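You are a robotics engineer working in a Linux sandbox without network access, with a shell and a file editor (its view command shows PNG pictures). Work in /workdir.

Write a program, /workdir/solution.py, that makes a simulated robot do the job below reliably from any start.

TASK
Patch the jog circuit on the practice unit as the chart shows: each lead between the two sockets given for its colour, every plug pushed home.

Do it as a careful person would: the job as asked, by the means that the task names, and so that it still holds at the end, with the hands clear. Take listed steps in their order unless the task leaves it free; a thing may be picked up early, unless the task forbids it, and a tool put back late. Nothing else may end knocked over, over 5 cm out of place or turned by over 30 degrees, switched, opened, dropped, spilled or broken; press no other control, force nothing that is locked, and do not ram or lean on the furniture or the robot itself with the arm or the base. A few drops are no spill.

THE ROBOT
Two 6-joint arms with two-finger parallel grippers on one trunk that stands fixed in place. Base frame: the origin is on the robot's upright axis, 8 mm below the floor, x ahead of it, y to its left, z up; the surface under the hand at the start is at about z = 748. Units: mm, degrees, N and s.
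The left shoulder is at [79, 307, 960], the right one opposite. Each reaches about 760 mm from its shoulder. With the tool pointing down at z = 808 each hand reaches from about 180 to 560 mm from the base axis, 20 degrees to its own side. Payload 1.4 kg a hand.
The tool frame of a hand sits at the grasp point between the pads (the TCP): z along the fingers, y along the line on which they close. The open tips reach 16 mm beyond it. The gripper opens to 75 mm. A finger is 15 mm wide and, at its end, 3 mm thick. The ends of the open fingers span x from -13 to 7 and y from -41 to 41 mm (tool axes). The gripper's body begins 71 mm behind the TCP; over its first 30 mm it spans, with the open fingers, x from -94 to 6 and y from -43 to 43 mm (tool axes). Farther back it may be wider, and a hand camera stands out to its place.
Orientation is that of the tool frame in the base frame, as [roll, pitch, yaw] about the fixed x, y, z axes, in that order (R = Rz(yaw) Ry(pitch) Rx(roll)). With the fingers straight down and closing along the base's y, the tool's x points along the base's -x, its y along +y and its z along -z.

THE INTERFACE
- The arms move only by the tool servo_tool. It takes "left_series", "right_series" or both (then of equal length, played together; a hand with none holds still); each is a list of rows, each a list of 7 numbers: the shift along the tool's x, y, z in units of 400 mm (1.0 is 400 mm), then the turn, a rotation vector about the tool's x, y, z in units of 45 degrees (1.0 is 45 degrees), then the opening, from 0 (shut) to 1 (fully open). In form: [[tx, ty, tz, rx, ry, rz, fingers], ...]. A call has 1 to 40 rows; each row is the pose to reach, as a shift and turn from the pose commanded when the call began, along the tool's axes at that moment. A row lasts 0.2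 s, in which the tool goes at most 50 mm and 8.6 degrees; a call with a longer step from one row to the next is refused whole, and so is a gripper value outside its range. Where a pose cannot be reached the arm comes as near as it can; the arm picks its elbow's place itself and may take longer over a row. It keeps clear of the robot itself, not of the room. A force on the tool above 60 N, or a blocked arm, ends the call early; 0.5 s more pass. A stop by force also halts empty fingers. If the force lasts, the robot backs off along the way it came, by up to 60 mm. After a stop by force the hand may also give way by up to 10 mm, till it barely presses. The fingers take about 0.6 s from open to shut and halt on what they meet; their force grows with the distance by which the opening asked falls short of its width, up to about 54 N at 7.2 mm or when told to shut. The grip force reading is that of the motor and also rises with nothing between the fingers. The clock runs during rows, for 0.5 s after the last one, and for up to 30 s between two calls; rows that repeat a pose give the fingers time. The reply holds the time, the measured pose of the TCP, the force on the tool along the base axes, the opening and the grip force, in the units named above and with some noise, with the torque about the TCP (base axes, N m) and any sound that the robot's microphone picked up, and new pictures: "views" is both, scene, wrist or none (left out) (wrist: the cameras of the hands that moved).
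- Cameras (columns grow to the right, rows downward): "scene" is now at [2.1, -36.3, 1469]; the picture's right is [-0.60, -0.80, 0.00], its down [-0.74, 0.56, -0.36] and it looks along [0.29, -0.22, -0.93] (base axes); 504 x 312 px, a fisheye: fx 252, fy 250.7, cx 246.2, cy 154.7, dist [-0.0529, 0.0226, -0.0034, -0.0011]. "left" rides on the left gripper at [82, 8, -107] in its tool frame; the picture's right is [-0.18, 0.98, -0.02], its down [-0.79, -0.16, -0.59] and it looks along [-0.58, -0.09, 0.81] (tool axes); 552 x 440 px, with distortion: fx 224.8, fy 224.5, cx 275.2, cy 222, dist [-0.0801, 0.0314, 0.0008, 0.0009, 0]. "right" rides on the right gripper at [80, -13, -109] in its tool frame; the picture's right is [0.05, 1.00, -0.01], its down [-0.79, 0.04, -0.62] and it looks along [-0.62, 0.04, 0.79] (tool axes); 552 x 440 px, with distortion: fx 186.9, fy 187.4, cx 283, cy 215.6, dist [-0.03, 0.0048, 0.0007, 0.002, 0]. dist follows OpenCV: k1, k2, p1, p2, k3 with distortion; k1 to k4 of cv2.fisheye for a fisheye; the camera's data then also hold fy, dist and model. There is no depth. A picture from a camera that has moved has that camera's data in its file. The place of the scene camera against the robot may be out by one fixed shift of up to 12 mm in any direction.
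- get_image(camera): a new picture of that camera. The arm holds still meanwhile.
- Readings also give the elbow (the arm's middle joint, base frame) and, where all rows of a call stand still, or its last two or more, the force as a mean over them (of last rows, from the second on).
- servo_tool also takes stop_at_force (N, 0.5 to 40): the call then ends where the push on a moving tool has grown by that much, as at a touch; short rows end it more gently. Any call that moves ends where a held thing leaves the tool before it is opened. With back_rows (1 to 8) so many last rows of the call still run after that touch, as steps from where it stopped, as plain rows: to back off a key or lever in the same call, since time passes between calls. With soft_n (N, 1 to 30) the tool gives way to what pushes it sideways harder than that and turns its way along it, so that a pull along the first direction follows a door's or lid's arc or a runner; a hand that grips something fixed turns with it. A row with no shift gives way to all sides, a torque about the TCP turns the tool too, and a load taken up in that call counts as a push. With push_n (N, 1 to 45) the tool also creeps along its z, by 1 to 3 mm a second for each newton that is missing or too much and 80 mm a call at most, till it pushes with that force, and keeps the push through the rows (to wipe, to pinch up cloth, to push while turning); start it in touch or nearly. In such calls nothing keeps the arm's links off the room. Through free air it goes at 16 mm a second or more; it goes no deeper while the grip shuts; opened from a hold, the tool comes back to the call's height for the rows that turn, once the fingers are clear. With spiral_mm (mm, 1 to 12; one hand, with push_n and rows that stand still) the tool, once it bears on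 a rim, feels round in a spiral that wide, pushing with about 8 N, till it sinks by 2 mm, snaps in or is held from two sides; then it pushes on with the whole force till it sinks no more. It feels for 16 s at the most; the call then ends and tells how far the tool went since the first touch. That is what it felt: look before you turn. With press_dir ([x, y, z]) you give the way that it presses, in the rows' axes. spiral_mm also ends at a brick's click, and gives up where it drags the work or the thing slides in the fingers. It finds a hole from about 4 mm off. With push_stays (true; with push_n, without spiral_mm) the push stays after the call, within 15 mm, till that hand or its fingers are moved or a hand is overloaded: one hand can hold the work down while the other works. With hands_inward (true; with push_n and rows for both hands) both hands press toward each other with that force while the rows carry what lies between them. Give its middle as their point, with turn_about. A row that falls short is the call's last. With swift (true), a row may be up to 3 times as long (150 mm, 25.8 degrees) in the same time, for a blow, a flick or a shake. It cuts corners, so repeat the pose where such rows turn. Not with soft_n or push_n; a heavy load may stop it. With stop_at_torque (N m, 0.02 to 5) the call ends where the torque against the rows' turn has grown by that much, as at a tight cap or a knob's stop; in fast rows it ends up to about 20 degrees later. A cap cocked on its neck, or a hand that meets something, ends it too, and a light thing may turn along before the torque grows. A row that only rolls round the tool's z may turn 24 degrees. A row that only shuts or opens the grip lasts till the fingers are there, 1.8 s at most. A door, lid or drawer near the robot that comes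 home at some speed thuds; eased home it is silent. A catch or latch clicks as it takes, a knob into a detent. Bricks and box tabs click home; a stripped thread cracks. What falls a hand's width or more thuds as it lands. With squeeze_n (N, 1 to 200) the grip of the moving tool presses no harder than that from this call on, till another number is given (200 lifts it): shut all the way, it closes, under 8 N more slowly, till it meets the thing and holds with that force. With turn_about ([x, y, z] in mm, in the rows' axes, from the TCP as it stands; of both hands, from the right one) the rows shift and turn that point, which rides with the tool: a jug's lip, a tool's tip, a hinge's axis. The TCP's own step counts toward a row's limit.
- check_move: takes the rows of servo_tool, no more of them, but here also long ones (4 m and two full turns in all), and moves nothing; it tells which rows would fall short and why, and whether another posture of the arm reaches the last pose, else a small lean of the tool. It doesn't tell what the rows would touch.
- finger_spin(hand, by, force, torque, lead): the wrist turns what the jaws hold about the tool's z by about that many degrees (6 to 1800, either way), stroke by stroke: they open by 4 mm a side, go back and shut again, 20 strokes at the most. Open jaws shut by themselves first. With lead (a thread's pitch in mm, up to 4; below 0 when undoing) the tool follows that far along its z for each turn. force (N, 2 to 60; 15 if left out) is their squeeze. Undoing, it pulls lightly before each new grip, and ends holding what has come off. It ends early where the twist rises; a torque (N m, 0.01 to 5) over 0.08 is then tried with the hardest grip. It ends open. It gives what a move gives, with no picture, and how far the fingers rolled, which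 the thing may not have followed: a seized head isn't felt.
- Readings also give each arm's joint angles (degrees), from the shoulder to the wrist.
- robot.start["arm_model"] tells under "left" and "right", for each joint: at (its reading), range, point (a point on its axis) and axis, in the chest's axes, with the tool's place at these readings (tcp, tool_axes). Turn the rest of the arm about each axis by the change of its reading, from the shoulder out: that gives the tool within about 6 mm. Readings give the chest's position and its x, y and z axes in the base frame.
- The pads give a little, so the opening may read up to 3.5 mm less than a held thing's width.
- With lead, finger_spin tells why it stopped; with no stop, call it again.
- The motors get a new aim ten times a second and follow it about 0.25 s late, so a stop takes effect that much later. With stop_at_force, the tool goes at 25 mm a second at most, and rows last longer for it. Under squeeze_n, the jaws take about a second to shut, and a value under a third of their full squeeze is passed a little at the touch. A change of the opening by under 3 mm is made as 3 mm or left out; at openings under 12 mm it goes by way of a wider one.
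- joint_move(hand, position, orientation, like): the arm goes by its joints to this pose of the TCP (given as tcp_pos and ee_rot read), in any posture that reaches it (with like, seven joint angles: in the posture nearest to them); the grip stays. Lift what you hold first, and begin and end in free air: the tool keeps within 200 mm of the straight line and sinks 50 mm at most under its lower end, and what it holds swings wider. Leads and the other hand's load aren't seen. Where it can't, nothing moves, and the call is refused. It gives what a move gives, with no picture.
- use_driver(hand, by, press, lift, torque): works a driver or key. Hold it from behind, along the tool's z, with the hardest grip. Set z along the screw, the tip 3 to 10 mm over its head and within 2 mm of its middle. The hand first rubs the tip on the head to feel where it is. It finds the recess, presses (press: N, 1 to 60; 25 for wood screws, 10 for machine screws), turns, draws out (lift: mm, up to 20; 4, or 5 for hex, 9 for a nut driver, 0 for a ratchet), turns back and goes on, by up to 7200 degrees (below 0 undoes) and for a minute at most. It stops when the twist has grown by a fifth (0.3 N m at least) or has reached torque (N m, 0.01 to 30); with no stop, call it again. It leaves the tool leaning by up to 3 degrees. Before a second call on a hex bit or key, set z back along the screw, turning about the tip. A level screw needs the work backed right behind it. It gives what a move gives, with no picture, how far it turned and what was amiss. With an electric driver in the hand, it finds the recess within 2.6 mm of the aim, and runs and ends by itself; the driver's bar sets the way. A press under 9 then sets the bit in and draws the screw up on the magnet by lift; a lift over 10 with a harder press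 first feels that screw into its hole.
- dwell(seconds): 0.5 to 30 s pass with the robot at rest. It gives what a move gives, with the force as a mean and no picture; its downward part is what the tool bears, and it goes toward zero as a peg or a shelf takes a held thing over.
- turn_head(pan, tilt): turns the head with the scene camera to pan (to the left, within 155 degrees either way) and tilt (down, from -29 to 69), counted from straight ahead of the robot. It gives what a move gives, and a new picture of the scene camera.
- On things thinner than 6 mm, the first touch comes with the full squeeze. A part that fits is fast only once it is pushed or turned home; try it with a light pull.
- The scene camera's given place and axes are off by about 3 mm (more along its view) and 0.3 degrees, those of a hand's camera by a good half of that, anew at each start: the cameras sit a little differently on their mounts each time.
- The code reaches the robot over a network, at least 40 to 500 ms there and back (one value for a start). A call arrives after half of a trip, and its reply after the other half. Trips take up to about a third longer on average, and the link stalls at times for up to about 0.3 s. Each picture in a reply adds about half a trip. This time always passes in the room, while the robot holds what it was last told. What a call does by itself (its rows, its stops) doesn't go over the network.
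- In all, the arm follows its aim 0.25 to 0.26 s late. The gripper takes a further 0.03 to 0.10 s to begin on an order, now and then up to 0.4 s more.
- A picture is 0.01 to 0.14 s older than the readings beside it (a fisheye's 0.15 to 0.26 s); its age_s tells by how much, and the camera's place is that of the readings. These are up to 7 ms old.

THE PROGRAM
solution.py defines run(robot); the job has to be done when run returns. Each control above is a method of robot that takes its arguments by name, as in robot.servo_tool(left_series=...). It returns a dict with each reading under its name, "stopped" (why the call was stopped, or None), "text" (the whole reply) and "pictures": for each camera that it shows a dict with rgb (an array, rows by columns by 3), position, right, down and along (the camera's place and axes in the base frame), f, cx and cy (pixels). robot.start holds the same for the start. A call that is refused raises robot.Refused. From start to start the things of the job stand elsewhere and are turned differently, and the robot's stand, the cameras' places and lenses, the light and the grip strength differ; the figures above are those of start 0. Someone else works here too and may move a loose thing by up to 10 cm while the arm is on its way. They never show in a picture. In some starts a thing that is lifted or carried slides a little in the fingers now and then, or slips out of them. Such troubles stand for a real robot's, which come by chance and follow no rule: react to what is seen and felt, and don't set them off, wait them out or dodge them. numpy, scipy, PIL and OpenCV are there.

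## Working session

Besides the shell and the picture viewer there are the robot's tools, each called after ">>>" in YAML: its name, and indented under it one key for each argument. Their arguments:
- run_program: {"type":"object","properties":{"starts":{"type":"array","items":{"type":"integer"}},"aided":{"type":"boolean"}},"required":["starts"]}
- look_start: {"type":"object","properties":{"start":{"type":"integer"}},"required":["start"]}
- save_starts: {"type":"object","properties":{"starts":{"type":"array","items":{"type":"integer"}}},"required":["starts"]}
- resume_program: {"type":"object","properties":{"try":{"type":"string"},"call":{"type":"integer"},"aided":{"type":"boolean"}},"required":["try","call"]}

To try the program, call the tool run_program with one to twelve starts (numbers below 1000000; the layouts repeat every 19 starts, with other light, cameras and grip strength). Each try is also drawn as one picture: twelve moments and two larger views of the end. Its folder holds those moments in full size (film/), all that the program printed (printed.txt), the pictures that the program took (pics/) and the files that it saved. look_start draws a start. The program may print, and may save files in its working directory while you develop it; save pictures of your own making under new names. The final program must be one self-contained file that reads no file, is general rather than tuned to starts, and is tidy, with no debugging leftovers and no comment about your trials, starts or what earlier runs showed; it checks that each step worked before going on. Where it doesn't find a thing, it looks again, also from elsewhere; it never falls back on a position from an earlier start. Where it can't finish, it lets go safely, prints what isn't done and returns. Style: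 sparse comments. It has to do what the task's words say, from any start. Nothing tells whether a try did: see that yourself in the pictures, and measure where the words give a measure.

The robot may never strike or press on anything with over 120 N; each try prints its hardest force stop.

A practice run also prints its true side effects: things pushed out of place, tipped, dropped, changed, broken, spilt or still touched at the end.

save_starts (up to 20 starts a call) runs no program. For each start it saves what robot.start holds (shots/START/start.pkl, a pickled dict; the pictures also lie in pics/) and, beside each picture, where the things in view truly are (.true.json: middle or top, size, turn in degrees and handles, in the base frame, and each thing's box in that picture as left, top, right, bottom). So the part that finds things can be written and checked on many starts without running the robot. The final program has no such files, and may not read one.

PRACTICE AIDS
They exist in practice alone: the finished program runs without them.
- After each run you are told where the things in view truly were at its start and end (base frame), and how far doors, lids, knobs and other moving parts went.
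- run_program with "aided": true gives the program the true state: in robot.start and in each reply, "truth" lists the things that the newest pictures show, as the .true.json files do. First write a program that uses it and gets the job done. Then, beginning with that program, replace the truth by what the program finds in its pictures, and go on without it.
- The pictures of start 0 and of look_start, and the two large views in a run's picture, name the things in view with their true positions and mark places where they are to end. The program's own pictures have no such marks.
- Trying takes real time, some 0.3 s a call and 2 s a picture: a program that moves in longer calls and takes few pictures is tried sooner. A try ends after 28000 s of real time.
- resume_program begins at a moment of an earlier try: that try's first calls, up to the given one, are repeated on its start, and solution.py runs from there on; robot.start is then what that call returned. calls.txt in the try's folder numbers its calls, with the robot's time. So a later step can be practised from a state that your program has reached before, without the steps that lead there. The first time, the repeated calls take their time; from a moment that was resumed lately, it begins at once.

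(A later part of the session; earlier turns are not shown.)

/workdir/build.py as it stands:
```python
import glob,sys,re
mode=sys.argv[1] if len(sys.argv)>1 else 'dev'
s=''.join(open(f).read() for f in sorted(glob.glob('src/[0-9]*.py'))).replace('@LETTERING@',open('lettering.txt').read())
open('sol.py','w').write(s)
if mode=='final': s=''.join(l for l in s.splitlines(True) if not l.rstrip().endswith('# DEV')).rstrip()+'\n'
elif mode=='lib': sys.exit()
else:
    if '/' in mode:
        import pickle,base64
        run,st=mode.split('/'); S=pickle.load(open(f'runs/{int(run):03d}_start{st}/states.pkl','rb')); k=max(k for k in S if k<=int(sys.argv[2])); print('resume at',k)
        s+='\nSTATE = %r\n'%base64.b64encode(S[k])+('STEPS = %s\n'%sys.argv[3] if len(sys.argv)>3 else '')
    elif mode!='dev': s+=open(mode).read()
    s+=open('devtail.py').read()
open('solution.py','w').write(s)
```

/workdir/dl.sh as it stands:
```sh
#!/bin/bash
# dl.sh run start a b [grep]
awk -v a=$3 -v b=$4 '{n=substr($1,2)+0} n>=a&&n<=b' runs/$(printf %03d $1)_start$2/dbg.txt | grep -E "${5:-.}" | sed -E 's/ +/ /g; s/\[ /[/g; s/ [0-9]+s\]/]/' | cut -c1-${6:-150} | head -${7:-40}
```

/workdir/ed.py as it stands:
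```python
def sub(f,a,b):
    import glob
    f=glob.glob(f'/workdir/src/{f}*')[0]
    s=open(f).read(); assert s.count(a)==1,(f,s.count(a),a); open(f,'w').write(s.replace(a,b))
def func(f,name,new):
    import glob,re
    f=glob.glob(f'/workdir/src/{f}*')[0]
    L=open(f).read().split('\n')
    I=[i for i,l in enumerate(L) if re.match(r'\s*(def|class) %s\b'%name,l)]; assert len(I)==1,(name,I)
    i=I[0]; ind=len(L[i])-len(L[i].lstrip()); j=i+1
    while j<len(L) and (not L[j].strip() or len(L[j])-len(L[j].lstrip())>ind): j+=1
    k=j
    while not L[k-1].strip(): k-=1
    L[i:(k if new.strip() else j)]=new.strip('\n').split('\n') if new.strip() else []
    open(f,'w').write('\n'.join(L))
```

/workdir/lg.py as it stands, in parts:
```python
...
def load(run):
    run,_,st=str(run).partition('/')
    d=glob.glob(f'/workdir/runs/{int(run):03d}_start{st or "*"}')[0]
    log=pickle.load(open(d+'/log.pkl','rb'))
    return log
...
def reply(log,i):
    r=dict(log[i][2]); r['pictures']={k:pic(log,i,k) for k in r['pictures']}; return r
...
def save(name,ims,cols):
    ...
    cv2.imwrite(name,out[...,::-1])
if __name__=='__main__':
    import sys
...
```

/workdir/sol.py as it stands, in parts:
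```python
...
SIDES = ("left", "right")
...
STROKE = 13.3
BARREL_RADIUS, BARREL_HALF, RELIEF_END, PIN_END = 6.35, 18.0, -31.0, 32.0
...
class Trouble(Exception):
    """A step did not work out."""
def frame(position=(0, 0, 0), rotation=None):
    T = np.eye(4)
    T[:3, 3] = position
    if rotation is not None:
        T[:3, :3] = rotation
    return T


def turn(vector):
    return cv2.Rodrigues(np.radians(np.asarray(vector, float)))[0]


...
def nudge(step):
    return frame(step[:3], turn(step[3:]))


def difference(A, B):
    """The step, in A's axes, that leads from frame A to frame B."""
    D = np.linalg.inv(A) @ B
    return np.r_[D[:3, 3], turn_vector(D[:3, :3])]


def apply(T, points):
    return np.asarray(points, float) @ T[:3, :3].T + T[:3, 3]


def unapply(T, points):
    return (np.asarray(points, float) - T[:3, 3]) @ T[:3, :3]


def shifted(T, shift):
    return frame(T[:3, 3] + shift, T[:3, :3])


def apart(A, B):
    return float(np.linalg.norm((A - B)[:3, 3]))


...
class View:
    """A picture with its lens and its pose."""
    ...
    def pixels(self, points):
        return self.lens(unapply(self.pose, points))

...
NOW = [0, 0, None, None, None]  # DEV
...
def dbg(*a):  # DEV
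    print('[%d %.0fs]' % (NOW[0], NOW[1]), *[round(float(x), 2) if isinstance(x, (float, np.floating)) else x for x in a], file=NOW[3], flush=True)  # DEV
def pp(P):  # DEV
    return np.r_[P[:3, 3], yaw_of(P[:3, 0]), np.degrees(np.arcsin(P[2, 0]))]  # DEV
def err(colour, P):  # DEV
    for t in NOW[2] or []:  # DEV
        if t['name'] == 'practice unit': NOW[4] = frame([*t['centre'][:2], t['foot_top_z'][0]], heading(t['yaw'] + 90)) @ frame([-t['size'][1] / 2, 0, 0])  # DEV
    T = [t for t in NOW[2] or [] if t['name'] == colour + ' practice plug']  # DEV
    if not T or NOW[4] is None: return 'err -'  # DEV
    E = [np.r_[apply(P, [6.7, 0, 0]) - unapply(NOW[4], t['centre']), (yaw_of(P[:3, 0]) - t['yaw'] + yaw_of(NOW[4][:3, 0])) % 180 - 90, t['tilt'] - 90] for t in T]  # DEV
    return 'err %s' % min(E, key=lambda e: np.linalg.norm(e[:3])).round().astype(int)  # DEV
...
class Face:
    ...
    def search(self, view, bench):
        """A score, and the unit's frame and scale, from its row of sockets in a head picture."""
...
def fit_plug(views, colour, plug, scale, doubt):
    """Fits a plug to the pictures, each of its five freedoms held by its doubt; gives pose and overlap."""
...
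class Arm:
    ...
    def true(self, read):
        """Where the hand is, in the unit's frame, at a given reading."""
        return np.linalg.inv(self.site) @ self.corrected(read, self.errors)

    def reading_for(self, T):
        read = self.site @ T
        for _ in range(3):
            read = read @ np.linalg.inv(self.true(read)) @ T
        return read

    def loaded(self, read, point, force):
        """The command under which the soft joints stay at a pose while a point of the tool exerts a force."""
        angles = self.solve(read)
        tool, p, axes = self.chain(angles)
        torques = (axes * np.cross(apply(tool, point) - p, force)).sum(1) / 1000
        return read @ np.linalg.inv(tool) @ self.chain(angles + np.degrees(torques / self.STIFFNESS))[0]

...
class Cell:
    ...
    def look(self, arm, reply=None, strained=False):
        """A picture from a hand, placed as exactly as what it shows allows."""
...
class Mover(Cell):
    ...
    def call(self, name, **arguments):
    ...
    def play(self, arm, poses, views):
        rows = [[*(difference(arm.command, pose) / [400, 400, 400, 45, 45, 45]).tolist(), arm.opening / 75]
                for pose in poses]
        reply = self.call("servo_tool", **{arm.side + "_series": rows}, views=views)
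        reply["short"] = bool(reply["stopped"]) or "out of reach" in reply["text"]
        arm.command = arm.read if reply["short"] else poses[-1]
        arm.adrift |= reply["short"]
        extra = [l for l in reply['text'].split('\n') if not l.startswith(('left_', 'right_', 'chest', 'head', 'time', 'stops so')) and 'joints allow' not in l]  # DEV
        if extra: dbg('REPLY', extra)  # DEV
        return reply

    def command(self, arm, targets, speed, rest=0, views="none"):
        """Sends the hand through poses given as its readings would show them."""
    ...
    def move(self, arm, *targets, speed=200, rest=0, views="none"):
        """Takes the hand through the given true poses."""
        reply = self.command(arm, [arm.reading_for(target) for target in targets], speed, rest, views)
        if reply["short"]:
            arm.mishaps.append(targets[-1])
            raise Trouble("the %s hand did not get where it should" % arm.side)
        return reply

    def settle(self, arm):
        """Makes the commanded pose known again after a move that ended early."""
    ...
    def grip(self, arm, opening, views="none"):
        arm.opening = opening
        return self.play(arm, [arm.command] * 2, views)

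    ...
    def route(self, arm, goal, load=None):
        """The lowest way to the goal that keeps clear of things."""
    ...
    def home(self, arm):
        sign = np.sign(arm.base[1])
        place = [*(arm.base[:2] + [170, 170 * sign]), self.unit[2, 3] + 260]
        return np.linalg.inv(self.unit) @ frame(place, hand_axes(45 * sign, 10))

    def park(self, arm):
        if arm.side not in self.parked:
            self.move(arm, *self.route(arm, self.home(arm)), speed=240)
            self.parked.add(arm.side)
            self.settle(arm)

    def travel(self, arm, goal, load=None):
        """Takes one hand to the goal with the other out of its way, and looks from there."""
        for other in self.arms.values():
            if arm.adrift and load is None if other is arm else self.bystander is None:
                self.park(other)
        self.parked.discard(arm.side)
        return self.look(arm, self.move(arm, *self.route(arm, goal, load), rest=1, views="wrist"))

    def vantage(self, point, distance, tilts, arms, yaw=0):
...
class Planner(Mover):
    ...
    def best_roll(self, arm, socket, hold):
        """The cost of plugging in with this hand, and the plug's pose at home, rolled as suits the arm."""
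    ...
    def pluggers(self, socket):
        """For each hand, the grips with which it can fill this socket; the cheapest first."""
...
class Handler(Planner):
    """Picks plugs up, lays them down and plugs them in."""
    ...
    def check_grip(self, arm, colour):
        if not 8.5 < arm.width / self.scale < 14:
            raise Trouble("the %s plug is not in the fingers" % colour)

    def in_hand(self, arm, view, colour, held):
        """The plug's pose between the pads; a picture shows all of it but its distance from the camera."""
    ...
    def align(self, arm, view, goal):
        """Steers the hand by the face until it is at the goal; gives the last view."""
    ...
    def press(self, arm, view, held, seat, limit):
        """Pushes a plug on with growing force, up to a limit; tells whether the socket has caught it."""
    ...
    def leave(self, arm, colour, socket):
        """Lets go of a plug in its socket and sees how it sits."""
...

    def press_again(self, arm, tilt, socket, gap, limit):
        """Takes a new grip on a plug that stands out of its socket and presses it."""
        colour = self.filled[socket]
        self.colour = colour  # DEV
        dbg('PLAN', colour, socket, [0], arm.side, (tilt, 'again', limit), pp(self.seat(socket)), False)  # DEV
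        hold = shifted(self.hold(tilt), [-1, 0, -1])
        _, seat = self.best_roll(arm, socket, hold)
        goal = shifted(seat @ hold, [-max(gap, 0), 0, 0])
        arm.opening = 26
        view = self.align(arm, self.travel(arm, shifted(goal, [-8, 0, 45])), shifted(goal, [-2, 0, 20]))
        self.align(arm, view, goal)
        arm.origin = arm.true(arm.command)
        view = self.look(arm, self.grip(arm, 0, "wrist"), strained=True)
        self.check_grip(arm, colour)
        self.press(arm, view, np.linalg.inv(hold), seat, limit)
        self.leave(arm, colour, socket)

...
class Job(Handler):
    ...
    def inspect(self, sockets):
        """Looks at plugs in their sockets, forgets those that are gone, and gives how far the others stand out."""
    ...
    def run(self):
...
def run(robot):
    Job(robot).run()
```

View /workdir/v/m.png

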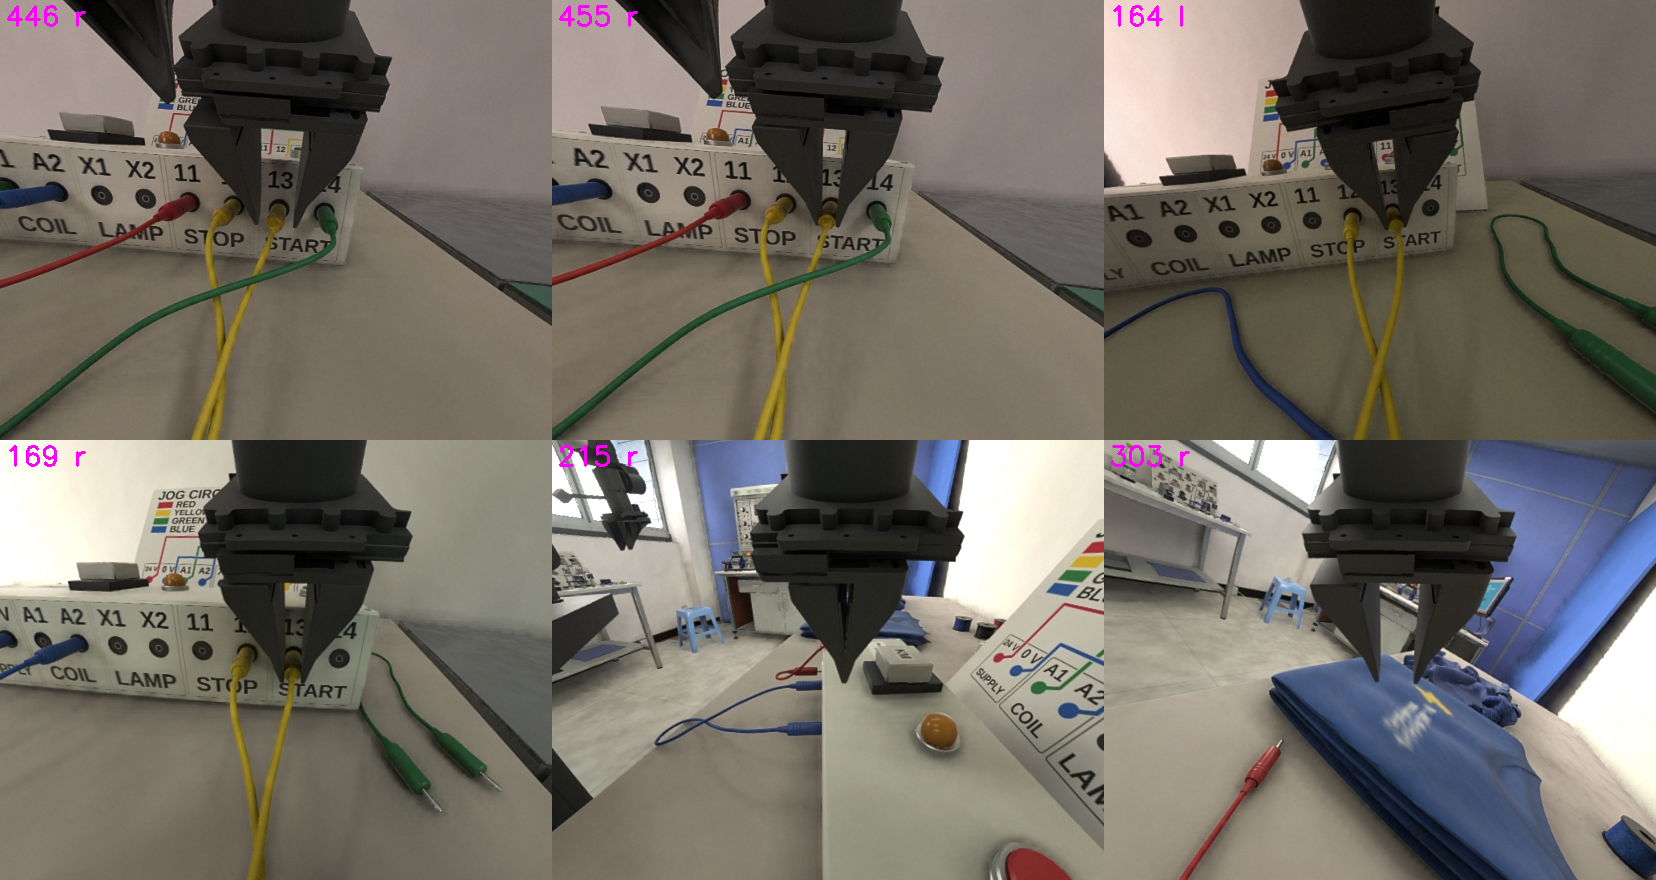

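```bash
cd /workdir; python3 - <<'E'
from lg import *
log=load('20/13')
for i in (116,427): print([l for l in log[i][2]['text'].split('\n') if not l.startswith(('left_','right_','chest','head','time'))])
for i in (426,427,428): print(log[i][2]['left_tcp_pos'],log[i][2]['left_contact_force'])
for i in (115,116,117): print(log[i][2]['left_tcp_pos'],log[i][2]['left_contact_force'])
log=load('20/18')
for i in (220,): print([l for l in log[i][2]['text'].split('\n') if not l.startswith(('left_','right_','chest','head','time'))], list(log[i][1]), log[i-1][2]['right_contact_force'])
E
./dl.sh 20 13 114 117 "press" 125 14; ./dl.sh 20 13 424 428 "press" 125 14;./dl.sh 20 18 261 265 "press" 125 14
```

```text
["right joints allow a turn about the tool's z of: [120.0, -120.0]", 'stops so far: 1', 'stopped in row 5 (right hand): the arm was blocked; the commanded pose is now the measured one']
["right joints allow a turn about the tool's z of: [110.0, -130.0]", 'stops so far: 2', 'stopped in row 4 (right hand): the arm was blocked; the commanded pose is now the measured one']
[481.3, -18.5, 849.5] [-3.2, 5.9, 35.2]
[495.6, -25.9, 864.0] [-4.1, 4.6, 9.9]
[495.6, -25.8, 864.1] [-4.0, 4.7, 10.4]
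[229.2, 481.2, 1003.0] [-1.0, -1.3, -0.7]
[229.1, 481.5, 1003.0] [-1.0, -1.1, -0.3]
[229.1, 481.3, 1003.0] [-0.4, -0.5, 0.1]
["right joints allow a turn about the tool's z of: [190.0, -50.0]", 'stops so far: 1, the hardest at 63 N', 'stopped in row 2 (right hand): the force on the tool passed its limit at 63 N (the readings are from after the stop); the commanded pose is now the measured one'] ['right_series', 'views'] [-4.0, -2.4, 49.5]
[114] press 21 13.37 [20.8 -2.3 2.5] [0.1 1.4 -0.3] True 0.29 20 [22.3 2.5 -4.1] False err [8 -1 -2 -5 -11]
[115] press 24 13.38 [20.8 -2.3 2.5] [-0. 1.5 -0.2] True 0.09 20 [15.4 -1.2 -6.5] False err [8 -1 -2 -5 -11]
[116] press 27 13.39 [20.9 -2.4 2.5] [-0.2 1.9 -0.1] True -4.36 19 [-2.7 -1.7 7. ] False err [8 -1 -3 -5 -11]
[424] press 24 8.55 [5.2 -0. 2.6] [0.3 1.3 -0.3] True -0.94 24 [23. -0.6 -9.7] False err [-2 0 2 0 4]
[425] press 27 8.7 [5.4 0. 2.6] [0.3 1.3 -0.1] True 0.07 27 [27. 1.2 -7.7] False err [0 0 2 0 4]
[426] press 30 8.73 [5.4 0. 2.5] [0.3 1.3 -0.1] True 0.23 27 [23. 0.1 -7.5] False err [0 0 2 0 4]
[427] press 33 10.97 [7.7 0.3 4.8] [0.5 0.9 0.4] True -2.37 26 [-2.8 -1.4 -0.5] False err [0 0 4 0 1]
[261] press 27 7.15 [3.3 0.4 0.5] [0.3 0.8 0. ] True -1.06 27 [16.3 1.4 -5.1] False err [-3 -3 0 0 3]
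[262] press 30 7.42 [3.6 0.5 0.6] [0.4 0.5 -0. ] True -1.15 30 [5.9 6.1 -3.6] False err [-3 -2 0 1 3]
[263] press 33 7.8 [4. 0.4 0.8] [0.3 0.9 -0.1] True -1.22 33 [23.5 -2.3 -5. ] False err [-3 -2 0 0 3]
[264] press 37 7.92 [4.1 0.6 1.1] [0.6 1.3 -0.1] True -7.14 35 [-10.5 4.9 -3.5] False err [-3 -2 1 0 2]
```

```bash
cd /workdir; python3 - <<'E'
from ed import *
sub('45','''        arm.command = arm.read if reply["short"] else poses[-1]
        arm.adrift |= reply["short"]
''','''        arm.command = poses[-1]
        for halted in self.arms.values() if reply["stopped"] else [arm] * reply["short"]:
            halted.command, halted.adrift = halted.read, True
''')
sub('45','''            self.parked.add(arm.side)
            self.settle(arm)
''','''            self.parked.add(arm.side)
        self.settle(arm)
''')
sub('45','''        return self.look(arm, self.move(arm, *self.route(arm, goal, load), rest=1, views="wrist"))
''','''        reply = self.move(arm, *self.route(arm, goal, load), rest=1, views="wrist")
        if apart(arm.read, arm.command) > 45:
            arm.command, arm.adrift = arm.read, True
            raise Trouble("the %s hand is held back" % arm.side)
        return self.look(arm, reply)
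''')
func('55','press_again','''
    def regrip(self, arm, tilt, socket, gap):
        """Takes hold of a plug in its socket; gives the view, the plug's pose in the hand and its pose at home."""
        self.colour = self.filled[socket]  # DEV
        dbg('PLAN', self.colour, socket, [0], arm.side, (tilt, 'again'), pp(self.seat(socket)), False)  # DEV
        hold = shifted(self.hold(tilt), [-1, 0, -1])
        _, seat = self.best_roll(arm, socket, hold)
        goal = shifted(seat @ hold, [-max(gap, 0), 0, 0])
        arm.opening = 26
        view = self.align(arm, self.travel(arm, shifted(goal, [-8, 0, 45])), shifted(goal, [-2, 0, 20]))
        self.align(arm, view, goal)
        arm.origin = arm.true(arm.command)
        view = self.look(arm, self.grip(arm, 0, "wrist"), strained=True)
        self.check_grip(arm, self.filled[socket])
        return view, np.linalg.inv(hold), seat

    def press_again(self, arm, tilt, socket, gap, limit):
        self.press(arm, *self.regrip(arm, tilt, socket, gap), limit)
        self.leave(arm, self.filled[socket], socket)

    def withdraw(self, arm, held):
        """Pulls a held plug out of its socket; tells whether it came."""
        aim, start = arm.command, arm.true(arm.read)
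        for force in range(6, 30, 4):
            load = self.unit[:3, :3] @ [-force, 0, -0.1 * force]
            self.command(arm, [arm.loaded(aim, apply(held, [BARREL_HALF, 0, 0]), load)], 80, 2)
            if (start - arm.true(arm.read))[0, 3] > 14 + 0.22 * force:
                dbg('NOTE pulled', force)  # DEV
                return True
        self.command(arm, [aim], 100, 1)
        return False
''')
s=open('build.py').read()
s=s.replace("""if len(sys.argv)>3 else '')
""","""if len(sys.argv)>3 else '')
        if len(sys.argv)>4: s+=open(sys.argv[4]).read()
""")
open('build.py','w').write(s)
E
cat > e8.py <<'E'

SOCK, TECH = 3, [dict(dip=.32), dict(dip=0), dict(dip=.32, twist=15), dict(dip=.32, pitch=5), dict(dip=.32, yaw=5), dict(dip=.7), dict(dip=.7, twist=15), dict(dip=.32, swift=1)]
def exp(self):
    socket = SOCK; colour = self.filled[socket]
    gap = self.inspect([socket])[socket]
    _, arm, tilt = min(((g[0][0], a, g[0][1][0]) for a, g in self.pluggers(socket).items()), key=lambda o: o[0])
    view, held, seat = self.regrip(arm, tilt, socket, gap)
    pin = apply(held, [PIN_END * self.scale, 0, 0])
    for T in TECH:
        goal = shifted(seat, [-STROKE * self.scale - 7, 0, 0]) @ np.linalg.inv(held)
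        if not self.withdraw(arm, held): dbg('EXP stuck'); break
        view = self.look(arm, self.move(arm, shifted(goal, [-12, 0, 0]), speed=100, rest=2, views='wrist'))
        held = self.in_hand(arm, view, colour, held)
        goal = shifted(seat, [-STROKE * self.scale - 7, 0, 0]) @ np.linalg.inv(held)
        view = self.align(arm, view, goal)
        aim = shifted(arm.true(arm.command), [20, 0, 0])
        def P(f, rot=(0, 0, 0), sway=(0, 0), dip=T['dip']):
            A = aim @ held @ frame([20, 0, 0], turn(rot)) @ frame([-20, 0, 0]) @ np.linalg.inv(held)
            return arm.loaded(arm.reading_for(A), pin, self.unit[:3, :3] @ [f, sway[0], sway[1] - dip * f])
        self.command(arm, [arm.reading_for(shifted(aim, [-8, 0, 0]))], 25, 1)
        self.command(arm, [P(5, dip=.1), P(9, sway=(2, 0), dip=.1), P(9, sway=(-2, 0), dip=.1), P(9, dip=.1)], 60, 1)
        self.snap_heard = False; out = []
        for k, f in enumerate(range(12, 31, 2)):
            rot = np.array([T.get('twist', 0), T.get('pitch', 0), T.get('yaw', 0)]); sw = np.roll([2, 0], k) * (not rot.any())
            if T.get('swift'):
                self.command(arm, [P(-6, dip=0)], 150, 1)
                poses = [P(f)] * 3
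                if np.linalg.norm(difference(arm.command, poses[0])[3:]) > 25 or apart(arm.command, poses[0]) > 148: break
                self.call('servo_tool', **{arm.side + '_series': [[*(difference(arm.command, p) / [400, 400, 400, 45, 45, 45]).tolist(), 0] for p in poses]}, swift=True)
                arm.command = poses[-1]
            else:
                r = self.command(arm, [P(f, rot, sw), P(f, -rot, -sw), P(f)], 120, 2)
                if r['short']: break
            if self.snap_heard: break
            F = -arm.force @ self.unit[:3, :3]
            out.append('%d:%d,%d' % (f, F[0], F[2]))
        view = self.look(arm, strained=True)
        dbg('EXP', T, f, self.snap_heard, *out[-3:], err(colour, view.tool @ held), NOW[4][:2, 3])
        self.command(arm, [P(0)], 150, 1)
    self.leave(arm, colour, socket)
    return True
Job.step = exp
E
python3 build.py 20/13 46 1 e8.py
```

```text
resume at 45
```

>>> resume_program:
  try: "020_start13"
  call: 45
  aided: true

```text
start 13: the program ran to its end; ended at 164 s after 20 calls; force stops 0; side effects: none; picture: runs/021_start13/film.png
truly, at the start (base frame, mm): red practice lead middle [493.0, 229.0, 745.0]; red practice plug middle [357.0, 230.0, 749.0], turned 67.0 degrees; red practice plug middle [376.0, 276.0, 749.0], turned 67.0 degrees; yellow practice lead middle [282.0, 18.0, 746.0]; yellow practice plug middle [306.0, 150.0, 749.0], turned -21.0 degrees; yellow practice plug middle [353.0, 132.0, 749.0], turned -21.0 degrees; green practice lead middle [645.0, -309.0, 745.0]; green practice plug middle [515.0, -281.0, 749.0], turned -91.0 degrees; green practice plug middle [514.0, -331.0, 749.0], turned -91.0 degrees; blue practice lead middle [323.0, -74.0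, 745.0]; blue practice plug middle [360.0, -202.0, 749.0], turned 27.0 degrees; blue practice plug middle [404.0, -179.0, 749.0], turned 27.0 degrees; practice stop button middle [561.0, -95.0, 849.0], slid to -0.0 (shut 0.0, open 3.0); practice start button middle [574.0, -175.0, 849.0], slid to -0.0 (shut 0.0, open 3.0); practice unit middle [533.0, -18.0, 806.0], turned -81.0 degrees; folded blue work t-shirt middle [430.0, 497.0, 771.0], turned -83.0 degrees
truly, at the end (base frame, mm): red practice lead middle [493.0, 229.0, 745.0]; red practice plug middle [357.0, 230.0, 749.0], turned 67.0 degrees; red practice plug middle [376.0, 276.0, 749.0], turned 67.0 degrees; yellow practice lead middle [282.0, 18.0, 746.0]; yellow practice plug middle [306.0, 150.0, 749.0], turned -21.0 degrees; yellow practice plug middle [353.0, 132.0, 749.0], turned -21.0 degrees; green practice lead middle [645.0, -309.0, 745.0]; green practice plug middle [515.0, -281.0, 749.0], turned -91.0 degrees; green practice plug middle [514.0, -331.0, 749.0], turned -91.0 degrees; blue practice lead middle [334.0, -40.0, 756.0]; blue practice plug middle [403.0, -175.0, 749.0], turned 33.0 degrees; folded blue work t-shirt middle [430.0, 497.0, 771.0], turned -83.0 degrees; folded blue work t-shirt middle [439.0, 490.0, 752.0], turned -85.0 degrees; red coil middle [182.0, -689.0, 771.0], turned -130.0 degrees
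truly, parts that move: practice stop button slides from 0 (shut) to 3 (open) mm: -0 at the start, -0 to -0 on the way, -0 at the end; practice start button slides from 0 (shut) to 3 (open) mm: -0 at the start, -0 to -0 on the way, -0 at the end
[3] 0
All eight plugs are home.
```

```bash
cd /workdir; ./dl.sh 21 13 0 999 "EXP|pulled|TROUBLE|Error|REPLY.*stop" 170 40
```

```text
[14] EXP stuck
```

```bash
cd /workdir; python3 - <<'E'
from lg import *
log=load('21/13')
for i in range(6,16): r=log[i][2]; print(i,r['right_tcp_pos'],r.get('right_mean force'),r['right_grip_width'],[l for l in r['text'].split('\n') if 'heard' in l or 'stopped' in l])
E
./dl.sh 21 13 0 999 "seated"
```

```text
6 [428.8, 29.7, 810.6] [-0.22, 0.18, 2.18] 25.9 []
7 [428.5, 29.7, 810.6] [0.36, 0.57, 1.36] 11.9 []
8 [424.6, 31.7, 809.1] [3.59, 1.53, 5.12] 11.9 []
9 [422.7, 31.2, 807.7] [6.87, 2.85, 6.07] 11.9 []
10 [421.5, 31.4, 807.3] [7.69, -0.75, 6.64] 11.9 []
11 [418.7, 30.1, 804.5] [11.97, 0.99, 8.05] 11.9 []
12 [417.6, 30.1, 803.7] [15.0, 2.73, 9.11] 11.9 []
13 [415.5, 30.6, 802.5] [19.72, 2.04, 11.36] 11.9 []
14 [428.9, 29.6, 810.2] None 11.9 []
15 [429.0, 29.7, 810.3] [-3.18, -2.5, 0.97] 23.8 []
[1] seated 3 [0.3 -0.4 -0. -0. 0.2 1.2] 0.94 True err [-1 0 0 -1 0]
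[16] seated 3 [0.1 0.1 -0. -0. 0.1 0.1] 0.94 True err [0 0 0 0 1]
```

```bash
cd /workdir; python3 - <<'E'
from ed import *
sub('55','range(6, 30, 4)','range(10, 40, 4)')
sub('55','[-force, 0, -0.1 * force]','[-force, 0, 0.15 * force]')
E
python3 build.py 20/13 46 1 e8.py
```

```text
resume at 45
```

>>> resume_program:
  try: "020_start13"
  call: 45
  aided: true

```text
start 13: the program ran to its end; ended at 515 s after 215 calls; force stops 0; side effects: none; picture: runs/022_start13/film.png
truly, at the start (base frame, mm): red practice lead middle [493.0, 229.0, 745.0]; red practice plug middle [357.0, 230.0, 749.0], turned 67.0 degrees; red practice plug middle [376.0, 276.0, 749.0], turned 67.0 degrees; yellow practice lead middle [282.0, 18.0, 746.0]; yellow practice plug middle [306.0, 150.0, 749.0], turned -21.0 degrees; yellow practice plug middle [353.0, 132.0, 749.0], turned -21.0 degrees; green practice lead middle [645.0, -309.0, 745.0]; green practice plug middle [515.0, -281.0, 749.0], turned -91.0 degrees; green practice plug middle [514.0, -331.0, 749.0], turned -91.0 degrees; blue practice lead middle [323.0, -74.0, 745.0]; blue practice plug middle [360.0, -202.0, 749.0], turned 27.0 degrees; blue practice plug middle [404.0, -179.0, 749.0], turned 27.0 degrees; practice stop button middle [561.0, -95.0, 849.0], slid to -0.0 (shut 0.0, open 3.0); practice start button middle [574.0, -175.0, 849.0], slid to -0.0 (shut 0.0, open 3.0); practice unit middle [533.0, -18.0, 806.0], turned -81.0 degrees; folded blue work t-shirt middle [430.0, 497.0, 771.0], turned -83.0 degrees
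truly, at the end (base frame, mm): red practice lead middle [493.0, 229.0, 745.0]; red practice plug middle [357.0, 230.0, 749.0], turned 67.0 degrees; red practice plug middle [376.0, 276.0, 749.0], turned 67.0 degrees; yellow practice lead middle [272.0, 17.0, 746.0]; yellow practice plug middle [306.0, 147.0, 749.0], turned -26.0 degrees; yellow practice plug middle [351.0, 124.0, 749.0], turned -28.0 degrees; green practice lead middle [645.0, -309.0, 745.0]; green practice plug middle [515.0, -281.0, 749.0], turned -91.0 degrees; green practice plug middle [514.0, -331.0, 749.0], turned -91.0 degrees; blue practice lead middle [313.0, -8.0, 759.0]; folded blue work t-shirt middle [430.0, 497.0, 771.0], turned -83.0 degrees; folded blue work t-shirt middle [439.0, 490.0, 752.0], turned -85.0 degrees; red coil middle [182.0, -689.0, 771.0], turned -130.0 degrees
truly, parts that move: practice stop button slides from 0 (shut) to 3 (open) mm: -0 at the start, -0 to -0 on the way, -0 at the end; practice start button slides from 0 (shut) to 3 (open) mm: -0 at the start, -0 to -0 on the way, -0 at the end
[3] 0
All eight plugs are home.
```

```bash
cd /workdir; ./dl.sh 22 13 0 999 "EXP|pulled|TROUBLE|Error|REPLY.*stop" 170 40
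```

```text
[17] NOTE pulled 34
[34] EXP {'dip': 0.32} 30 False 26:18,-4 28:30,-5 30:27,-7 err [0 -1 -1 0 3] [470.3 -27.9]
[40] NOTE pulled 26
[56] REPLY ['stopped in row 4 (right hand): the arm was blocked; the commanded pose is now the measured one']
[57] EXP {'dip': 0} 30 False 24:22,6 26:25,11 28:27,10 err [0 -1 -1 1 1] [470.3 -27.9]
[66] NOTE pulled 38
[82] EXP {'dip': 0.32, 'twist': 15} 26 True 20:9,-1 22:10,-1 24:12,-1 err [0 0 0 1 2] [470.3 -27.9]
[90] REPLY ['stopped in row 3 (right hand): the arm was blocked; the commanded pose is now the measured one']
[91] NOTE pulled 38
[106] EXP {'dip': 0.32, 'pitch': 5} 24 True 18:21,-5 20:22,-5 22:23,-5 err [-1 0 0 0 0] [470.3 -27.9]
[113] NOTE pulled 30
[127] EXP {'dip': 0.32, 'yaw': 5} 22 True 16:12,-7 18:12,-8 20:12,-6 err [0 0 -1 -1 1] [470.3 -27.9]
[135] REPLY ['stopped in row 3 (right hand): the arm was blocked; the commanded pose is now the measured one']
[136] NOTE pulled 38
[152] EXP {'dip': 0.7} 30 False 26:24,-22 28:27,-22 30:23,-27 err [0 0 -2 0 4] [470.3 -27.9]
[157] NOTE pulled 22
[175] EXP {'dip': 0.7, 'twist': 15} 30 True 24:17,-20 26:17,-21 28:17,-22 err [0 0 -1 0 3] [470.3 -27.9]
[183] REPLY ['stopped in row 3 (right hand): the arm was blocked; the commanded pose is now the measured one']
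[184] NOTE pulled 38
[206] EXP {'dip': 0.32, 'swift': 1} 24 True 18:22,-4 20:25,-3 22:26,-2 err [0 0 -1 0 1] [470.3 -27.9]
```

```bash
cd /workdir; cat > e9.py <<'E'

PLAN = [(8, [dict(dip=.32, yaw=5), dict(dip=.32, pitch=5), dict(dip=.7, yaw=5), dict(dip=.32, swift=1), dict(dip=.7, swift=1)]),
        (7, [dict(dip=.32, swift=1), dict(dip=.32, yaw=5), dict(dip=.7, yaw=5)])]
def exp(self):
  for socket, TECH in PLAN:
    colour = self.filled[socket]
    gap = self.inspect([socket])[socket]
    _, arm, tilt = min(((g[0][0], a, g[0][1][0]) for a, g in self.pluggers(socket).items()), key=lambda o: o[0])
    view, held, seat = self.regrip(arm, tilt, socket, gap)
    pin = apply(held, [PIN_END * self.scale, 0, 0])
    for T in TECH:
        aim = shifted(arm.true(arm.command), [6, 0, 0])
        def P(f, rot=(0, 0, 0), sway=(0, 0), dip=T['dip']):
            A = aim @ held @ frame([20, 0, 0], turn(rot)) @ frame([-20, 0, 0]) @ np.linalg.inv(held)
            return arm.loaded(arm.reading_for(A), pin, self.unit[:3, :3] @ [f, sway[0], sway[1] - dip * f])
        self.snap_heard = False; out = []; err(colour, seat); U = NOW[4]
        for k, f in enumerate(range(12, 37, 2)):
            rot = np.array([T.get('twist', 0), T.get('pitch', 0), T.get('yaw', 0)]); sw = np.roll([2, 0], k) * (not rot.any())
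            if T.get('swift'):
                self.command(arm, [P(-6, dip=0)], 150, 1)
                poses = [P(f)] * 3
                if np.linalg.norm(difference(arm.command, poses[0])[3:]) > 25 or apart(arm.command, poses[0]) > 148: break
                r = self.call('servo_tool', **{arm.side + '_series': [[*(difference(arm.command, p) / [400, 400, 400, 45, 45, 45]).tolist(), 0] for p in poses]}, swift=True, views='wrist')
                arm.command = poses[-1]
            else:
                r = self.command(arm, [P(f, rot, sw), P(f, -rot, -sw), P(f, rot, sw), P(f, -rot, -sw), P(f)], 120, 2, 'wrist')
                if r['short']: break
            view = self.look(arm, r, strained=True); e = err(colour, view.tool @ held)
            F = -arm.force @ self.unit[:3, :3]; slid = unapply(U, apply(NOW[4], seat[:3, 3]))[0] - seat[0, 3]
            out.append('%d:%d,%d g%.1f s%d' % (f, F[0], F[2], (seat - view.tool @ held)[0, 3], slid))
            if self.snap_heard or slid > 2.5: break
        dbg('EXP', socket, T, self.snap_heard, *out[-4:], e)
        self.command(arm, [arm.reading_for(shifted(aim, [slid - 5, 0, 0]))], 150, 1)
        if self.snap_heard: break
    self.leave(arm, colour, socket)
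  return True
Job.step = exp
E
python3 build.py 20/16 143 1 e9.py
```

```text
resume at 142
```

>>> resume_program:
  try: "020_start16"
  call: 142
  aided: true

```text
start 16: the program ran to its end; ended at 409 s after 59 calls; force stops 0; side effects: none; picture: runs/023_start16/film.png
truly, at the start (base frame, mm): red practice lead middle [253.0, 672.0, 749.0]; red practice plug middle [243.0, 545.0, 753.0], turned 170.0 degrees; red practice plug middle [194.0, 554.0, 753.0], turned 170.0 degrees; yellow practice lead middle [316.0, 258.0, 749.0]; yellow practice plug middle [204.0, 328.0, 753.0], turned 49.0 degrees; yellow practice plug middle [240.0, 363.0, 753.0], turned 41.0 degrees; green practice lead middle [646.0, 261.0, 749.0]; green practice plug middle [545.0, 174.0, 753.0], turned -17.0 degrees; green practice plug middle [593.0, 160.0, 753.0], turned -17.0 degrees; blue practice lead middle [382.0, 279.0, 750.0]; blue practice plug middle [425.0, 159.0, 753.0], turned 30.0 degrees; red coil middle [610.0, -386.0, 773.0], turned -146.0 degrees; practice stop button middle [489.0, 379.0, 843.0], slid to -0.0 (shut 0.0, open 3.0); practice unit middle [421.0, 407.0, 804.0], turned -33.0 degrees; practice start button middle [550.0, 340.0, 843.0], slid to -0.0 (shut 0.0, open 3.0); wiring chart middle [594.0, 529.0, 882.0], turned -40.0 degrees
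truly, at the end (base frame, mm): red practice plug middle [194.0, 554.0, 753.0], turned 170.0 degrees; yellow practice lead middle [414.0, 191.0, 772.0]; yellow practice plug middle [495.0, 284.0, 796.0], turned -32.0 degrees; yellow practice plug middle [464.0, 304.0, 796.0], turned -33.0 degrees; green practice lead middle [646.0, 261.0, 749.0]; green practice plug middle [545.0, 174.0, 753.0], turned -17.0 degrees; green practice plug middle [593.0, 160.0, 753.0], turned -17.0 degrees; blue practice lead middle [360.0, 301.0, 749.0]; blue practice plug middle [467.0, 179.0, 753.0], turned 35.0 degrees; practice unit middle [423.0, 409.0, 804.0], turned -32.0 degrees; practice stop button middle [492.0, 383.0, 843.0], slid to -0.0 (shut 0.0, open 3.0); wiring chart middle [594.0, 529.0, 882.0], turned -40.0 degrees; folded blue work t-shirt middle [47.0, 757.0, 775.0], turned -46.0 degrees; folded blue work t-shirt middle [59.0, 756.0, 756.0], turned -48.0 degrees; red coil middle [610.0, -386.0, 773.0], turned -146.0 degrees
truly, parts that move: practice stop button slides from 0 (shut) to 3 (open) mm: -0 at the start, -0 to -0 on the way, -0 at the end; practice start button slides from 0 (shut) to 3 (open) mm: -0 at the start, -0 to -0 on the way, -0 at the end
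[7, 8] 0
All eight plugs are home.
```

```bash
cd /workdir; ./dl.sh 23 16 0 999 "EXP|pulled|TROUBLE|Error|REPLY.*stop" 190 40
```

```text
[13] EXP 8 {'dip': 0.32, 'yaw': 5} True 16:14,-5 g2.5 s0 18:15,-5 g1.9 s0 20:18,-6 g1.3 s0 22:18,-5 g0.5 s0 err [0 -2 2 0 2]
[45] EXP 7 {'dip': 0.32, 'swift': 1} False 24:26,-11 g4.6 s0 26:29,-14 g4.6 s0 28:26,-5 g4.6 s0 30:27,-2 g4.4 s3 err [-2 -1 1 0 2]
[52] EXP 7 {'dip': 0.32, 'yaw': 5} True 16:15,-9 g3.2 s0 18:15,-5 g2.6 s0 20:16,-6 g2.1 s0 22:18,-8 g1.4 s0 err [-2 -1 2 0 2]
```

```bash
cd /workdir; cat > replay.py <<'E'
import sys,types,glob,io,pickle,numpy as np
from lg import *
class End(BaseException): pass
def replay(run,patch,upto=9999,src=None):
    r,_,st=run.partition('/'); d=f'runs/{int(r):03d}_start{st}'; log=load(run)
    M=types.ModuleType('M'); exec(open(src or d+'/solution.py').read(),M.__dict__); M.NOW[3]=io.StringIO()
    class R:
        start=reply(log,0); Refused=KeyboardInterrupt
        def __getattr__(s,name):
            def call(**kw):
                i=M.NOW[0]=M.NOW[0]+1
                if i>=min(len(log),upto) or log[i][0]!=name: raise End()
                r=reply(log,i); M.NOW[2]=r.get('truth') or M.NOW[2]; return r
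            return call
    patch(M); M.job=M.Job(R())
    try: M.job.run()
    except End: pass
    return M
E
cat > t26.py <<'E'
from replay import *
def one(run):
    out=[]
    def patch(M):
        old=M.Handler.in_hand
        def f(self,arm,view,colour,held):
            h=old(self,arm,view,colour,held); P=view.tool@h
            e=M.err(colour,P)
            if e!='err -':
                tilt=float(e.strip(']').split()[-1])
                out.append(dict(run=run,i=M.NOW[0],side=arm.side,view={k:v for k,v in view.__dict__.items() if k not in('colours','grey','note')}|dict(colours={colour:view.colours[colour]},rgb=view.rgb.astype(np.uint8)),colour=colour,held=h,prior=held,scale=self.scale,tilt=tilt,e=e))
            return h
        M.Handler.in_hand=f
    M=replay(run,patch); print(run,M.NOW[0],len(out)); return out
if __name__=='__main__':
    from multiprocessing import Pool
    cv2.setNumThreads(1)
    pickle.dump(sum(Pool(2).map(one,sys.argv[1:],1),[]),open('/tmp/inhand.pkl','wb'))
E
export OMP_NUM_THREADS=1 OPENBLAS_NUM_THREADS=1; time python3 t26.py 20/13 20/18 20/0 20/1 20/16 20/3 16/13 16/18 16/3
cat > t27.py <<'E'
from lg import *
from sol import *
D=pickle.load(open('/tmp/inhand.pkl','rb')); ims=[]
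def mk(d):
    v=View.__new__(View); v.__dict__.update(d['view']); v.rgb=v.rgb.astype(np.float32); v.grey=v.rgb.mean(-1); return v
if __name__=='__main__':
  last=None
  for d in D:
    v=mk(d); P=v.tool@d['held']
    Q,o=fit_plug([v],d['colour'],P,d['scale'],[3,.3,3,1,10])
    true=d['tilt']-pp(P)[4]
    if last!=d['run']: print('\n',d['run'],end=' '); last=d['run']
    print('%s%s%d:%d'%(d['colour'][0],d['side'][0].upper(),round(true),round(pp(Q)[4]-pp(P)[4])),end=' ')
    if abs(true)>4 or len(ims)%6<2:
        c=v.pixels(apply(P,[-5,0,0])).astype(int); im=cv2.resize(v.rgb[c[1]-45:c[1]+45,c[0]-30:c[0]+30][::-1,::-1],None,fx=4,fy=4,interpolation=cv2.INTER_CUBIC).clip(0,255).astype(np.uint8)
        cv2.putText(im,'%s %d %.0f'%(d['run'],d['i'],true),(3,20),0,.6,(255,0,255),2); ims.append(im)
  save('v/m.png',ims[:14],7)
E
python3 t27.py
```

```text
[1, 3, 7] 6
Not done: the green lead, the red lead, the yellow lead. Last trouble: the red plug is not in the fingers.
20/18 365 12
[0, 1, 2, 3, 6, 7, 8, 9] 0
All eight plugs are home.
20/0 230 18
[] 6
Not done: the blue lead, the green lead, the red lead, the yellow lead. Last trouble: the unit gives way before the yellow plug goes home.
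20/16 180 6
[1, 3, 7] 5
Not done: the green lead, the red lead, the yellow lead. Last trouble: no hand can take the yellow plug.
16/13 183 7
[0, 1, 3, 6, 7, 8] 5
Not done: the green lead. Last trouble: no hand reaches socket 10 from the left.
16/3 398 25
[0, 1, 2, 3, 6, 7, 9] 2
Not done: the last check. Last trouble: a yellow plug doesn't go home.
20/13 528 19
[0, 1, 2, 3, 6, 7, 8, 9] 0
All eight plugs are home.
20/1 234 19
[0, 1, 3, 7, 8] 8
Not done: the green lead, the red lead. Last trouble: haul needed [-23.  169.2   6.2 -31.2   0.1].
20/3 195 11
[1, 3, 7] 5
Not done: the green lead, the red lead. Last trouble: the unit gives way before the red plug goes home.
16/18 204 11

 20/13 bR0:-2 bR0:-1 bR1:-2 bR1:-1 yR1:-2 yR0:-2 yR-11:-16 yR-11:-15 rL-1:8 rL-1:-16 rL0:-4 rL1:-2 rL2:-2 gR-1:16 gR0:-4 gR1:-3 gR1:-2 gR1:-10 gR0:-3 
 20/18 bR1:-2 bR0:-2 bR1:-1 bR1:-2 bR1:-2 yR1:-3 yR0:-4 yR1:-3 yR-4:-6 yR-4:-6 rR1:-5 rR1:-4 
 20/0 bR1:-3 bR1:-2 bR1:-3 bR1:-2 yR0:-2 yR1:-3 yR0:-3 yR0:-3 rL-1:10 rL1:-2 rL1:-2 rL0:-2 rL1:-3 gR0:11 gR1:-7 gR1:-17 gR0:-10 gR1:-17 
 20/1 bL0:-3 bL1:-2 bL1:-3 bL0:-3 yL1:-2 yL1:-3 yL1:-3 yL1:-4 rL0:8 rL1:-6 rL1:-4 rL0:-3 rL1:-4 gR0:27 gR1:-2 gR1:-14 gR-6:-5 gR-1:-15 gR-1:-13 
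 20/16 bL-1:-4 yL1:-4 yL0:-4 yL6:1 yL8:2 yL8:2 
 20/3 bL0:-2 bL1:-1 bL1:-3 bL0:-1 yL1:-2 yL1:-2 yL0:-2 yL0:-2 rL-1:12 rL1:-2 rL1:-1 
 16/13 yL1:-4 bR0:-2 bR0:-1 bR1:-2 bR1:-1 yR-6:-14 yR-7:-14 
 16/18 bR1:-3 bR1:-2 bR0:-2 bR1:-2 bR1:-2 yR1:-4 yR0:-4 yR-4:-7 yR-4:-5 rR1:-13 rR1:-12 
 16/3 bL0:-1 bL0:0 bL1:-2 bL0:-1 yL-1:-3 yL-1:-3 yL1:-2 yL1:-2 rL0:12 rL1:-4 rL0:-3 rL1:-3 rL0:-3 rL1:-1 gR0:13 gR1:-3 gR1:-18 gR1:-3 gR1:-13 gR1:-3 gR-5:-13 gR1:-4 gR0:11 gR-11:-16 gR6:-9 
real	9m1.251s
user	16m24.869s
sys	0m4.604s
```

View /workdir/v/m.png

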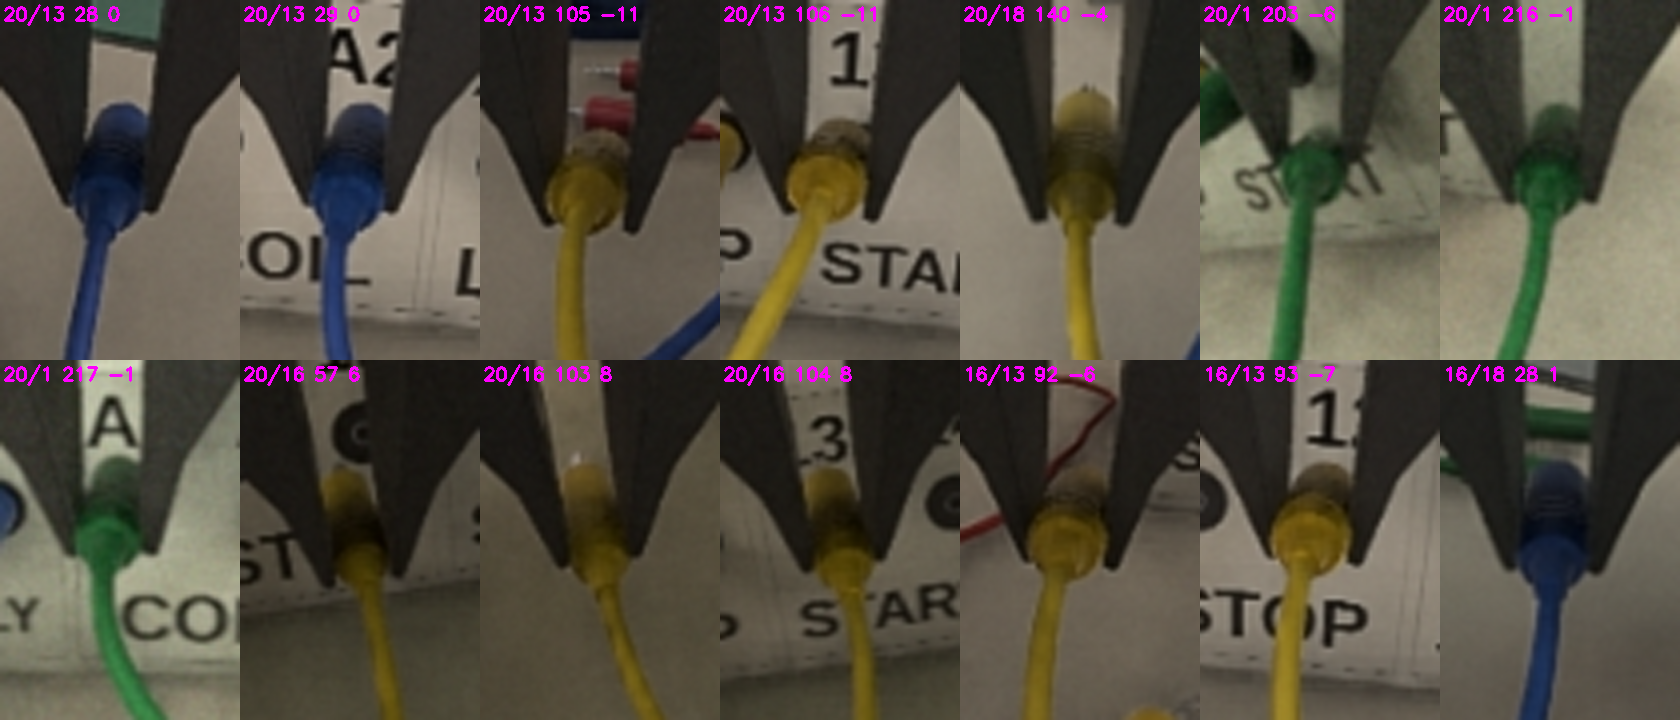

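```bash
cd /workdir; cat > t28.py <<'E'
from lg import *
from sol import *
import re
def rd(r,s): return frame(r[s+'_tcp_pos'],Rotation.from_euler('xyz',r[s+'_ee_rot'],degrees=True).as_matrix())
ok=[]
for run in ('20/13','20/18','20/16','22/13','23/16','20/3'):
    log=load(run); C={s:rd(log[0][2],s) for s in SIDES}; prev=log[0][2]
    for i,(n,k,r) in enumerate(log):
        if n!='servo_tool': continue
        s='left' if 'left_series' in k else 'right'; P=[C[s]@nudge(np.array(x[:6])*[400,400,400,45,45,45]) for x in k[s+'_series']]
        L=[(round(apart(p,rd(prev,s))),round(np.linalg.norm(difference(p,rd(prev,s))[3:]))) for p in P]
        if r['stopped']:
            print(run,i,re.search(r'row \d+',r['text']).group(0),L[:6]); C={s:rd(r,s) for s in SIDES}
        else:
            C[s]=P[-1]
            if apart(rd(r,s),rd(prev,s))<12 and np.linalg.norm(r[s+'_contact_force'])>12: ok.append((L[-1],run,i,L[:5]))
        prev=r
for o in sorted(ok)[-5:]: print(o)
E
python3 t28.py
```

```text
20/13 116 row 5 [(104, 23), (126, 28), (114, 25), (103, 23), (84, 19), (84, 19)]
20/13 427 row 4 [(109, 24), (130, 28), (97, 22), (89, 20), (89, 20), (89, 20)]
20/18 220 row 2 [(58, 13), (58, 13), (58, 13)]
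20/18 232 row 3 [(27, 6), (27, 6), (27, 6)]
20/18 264 row 5 [(100, 23), (102, 24), (108, 25), (98, 23), (98, 23), (98, 23)]
22/13 56 row 4 [(131, 30), (117, 27), (124, 29), (124, 29), (124, 29)]
22/13 90 row 3 [(129, 31), (129, 31), (129, 31)]
22/13 135 row 3 [(103, 24), (103, 24), (103, 24)]
22/13 183 row 3 [(103, 24), (103, 24), (103, 24)]
((104, 24), '22/13', 64, [(104, 24), (104, 24), (104, 24)])
((108, 25), '22/13', 54, [(115, 27), (101, 24), (108, 25), (108, 25), (108, 25)])
((115, 27), '22/13', 89, [(115, 27), (115, 27), (115, 27)])
((116, 27), '22/13', 55, [(120, 27), (113, 26), (116, 27), (116, 27), (116, 27)])
((116, 27), '22/13', 65, [(116, 27), (116, 27), (116, 27)])
```

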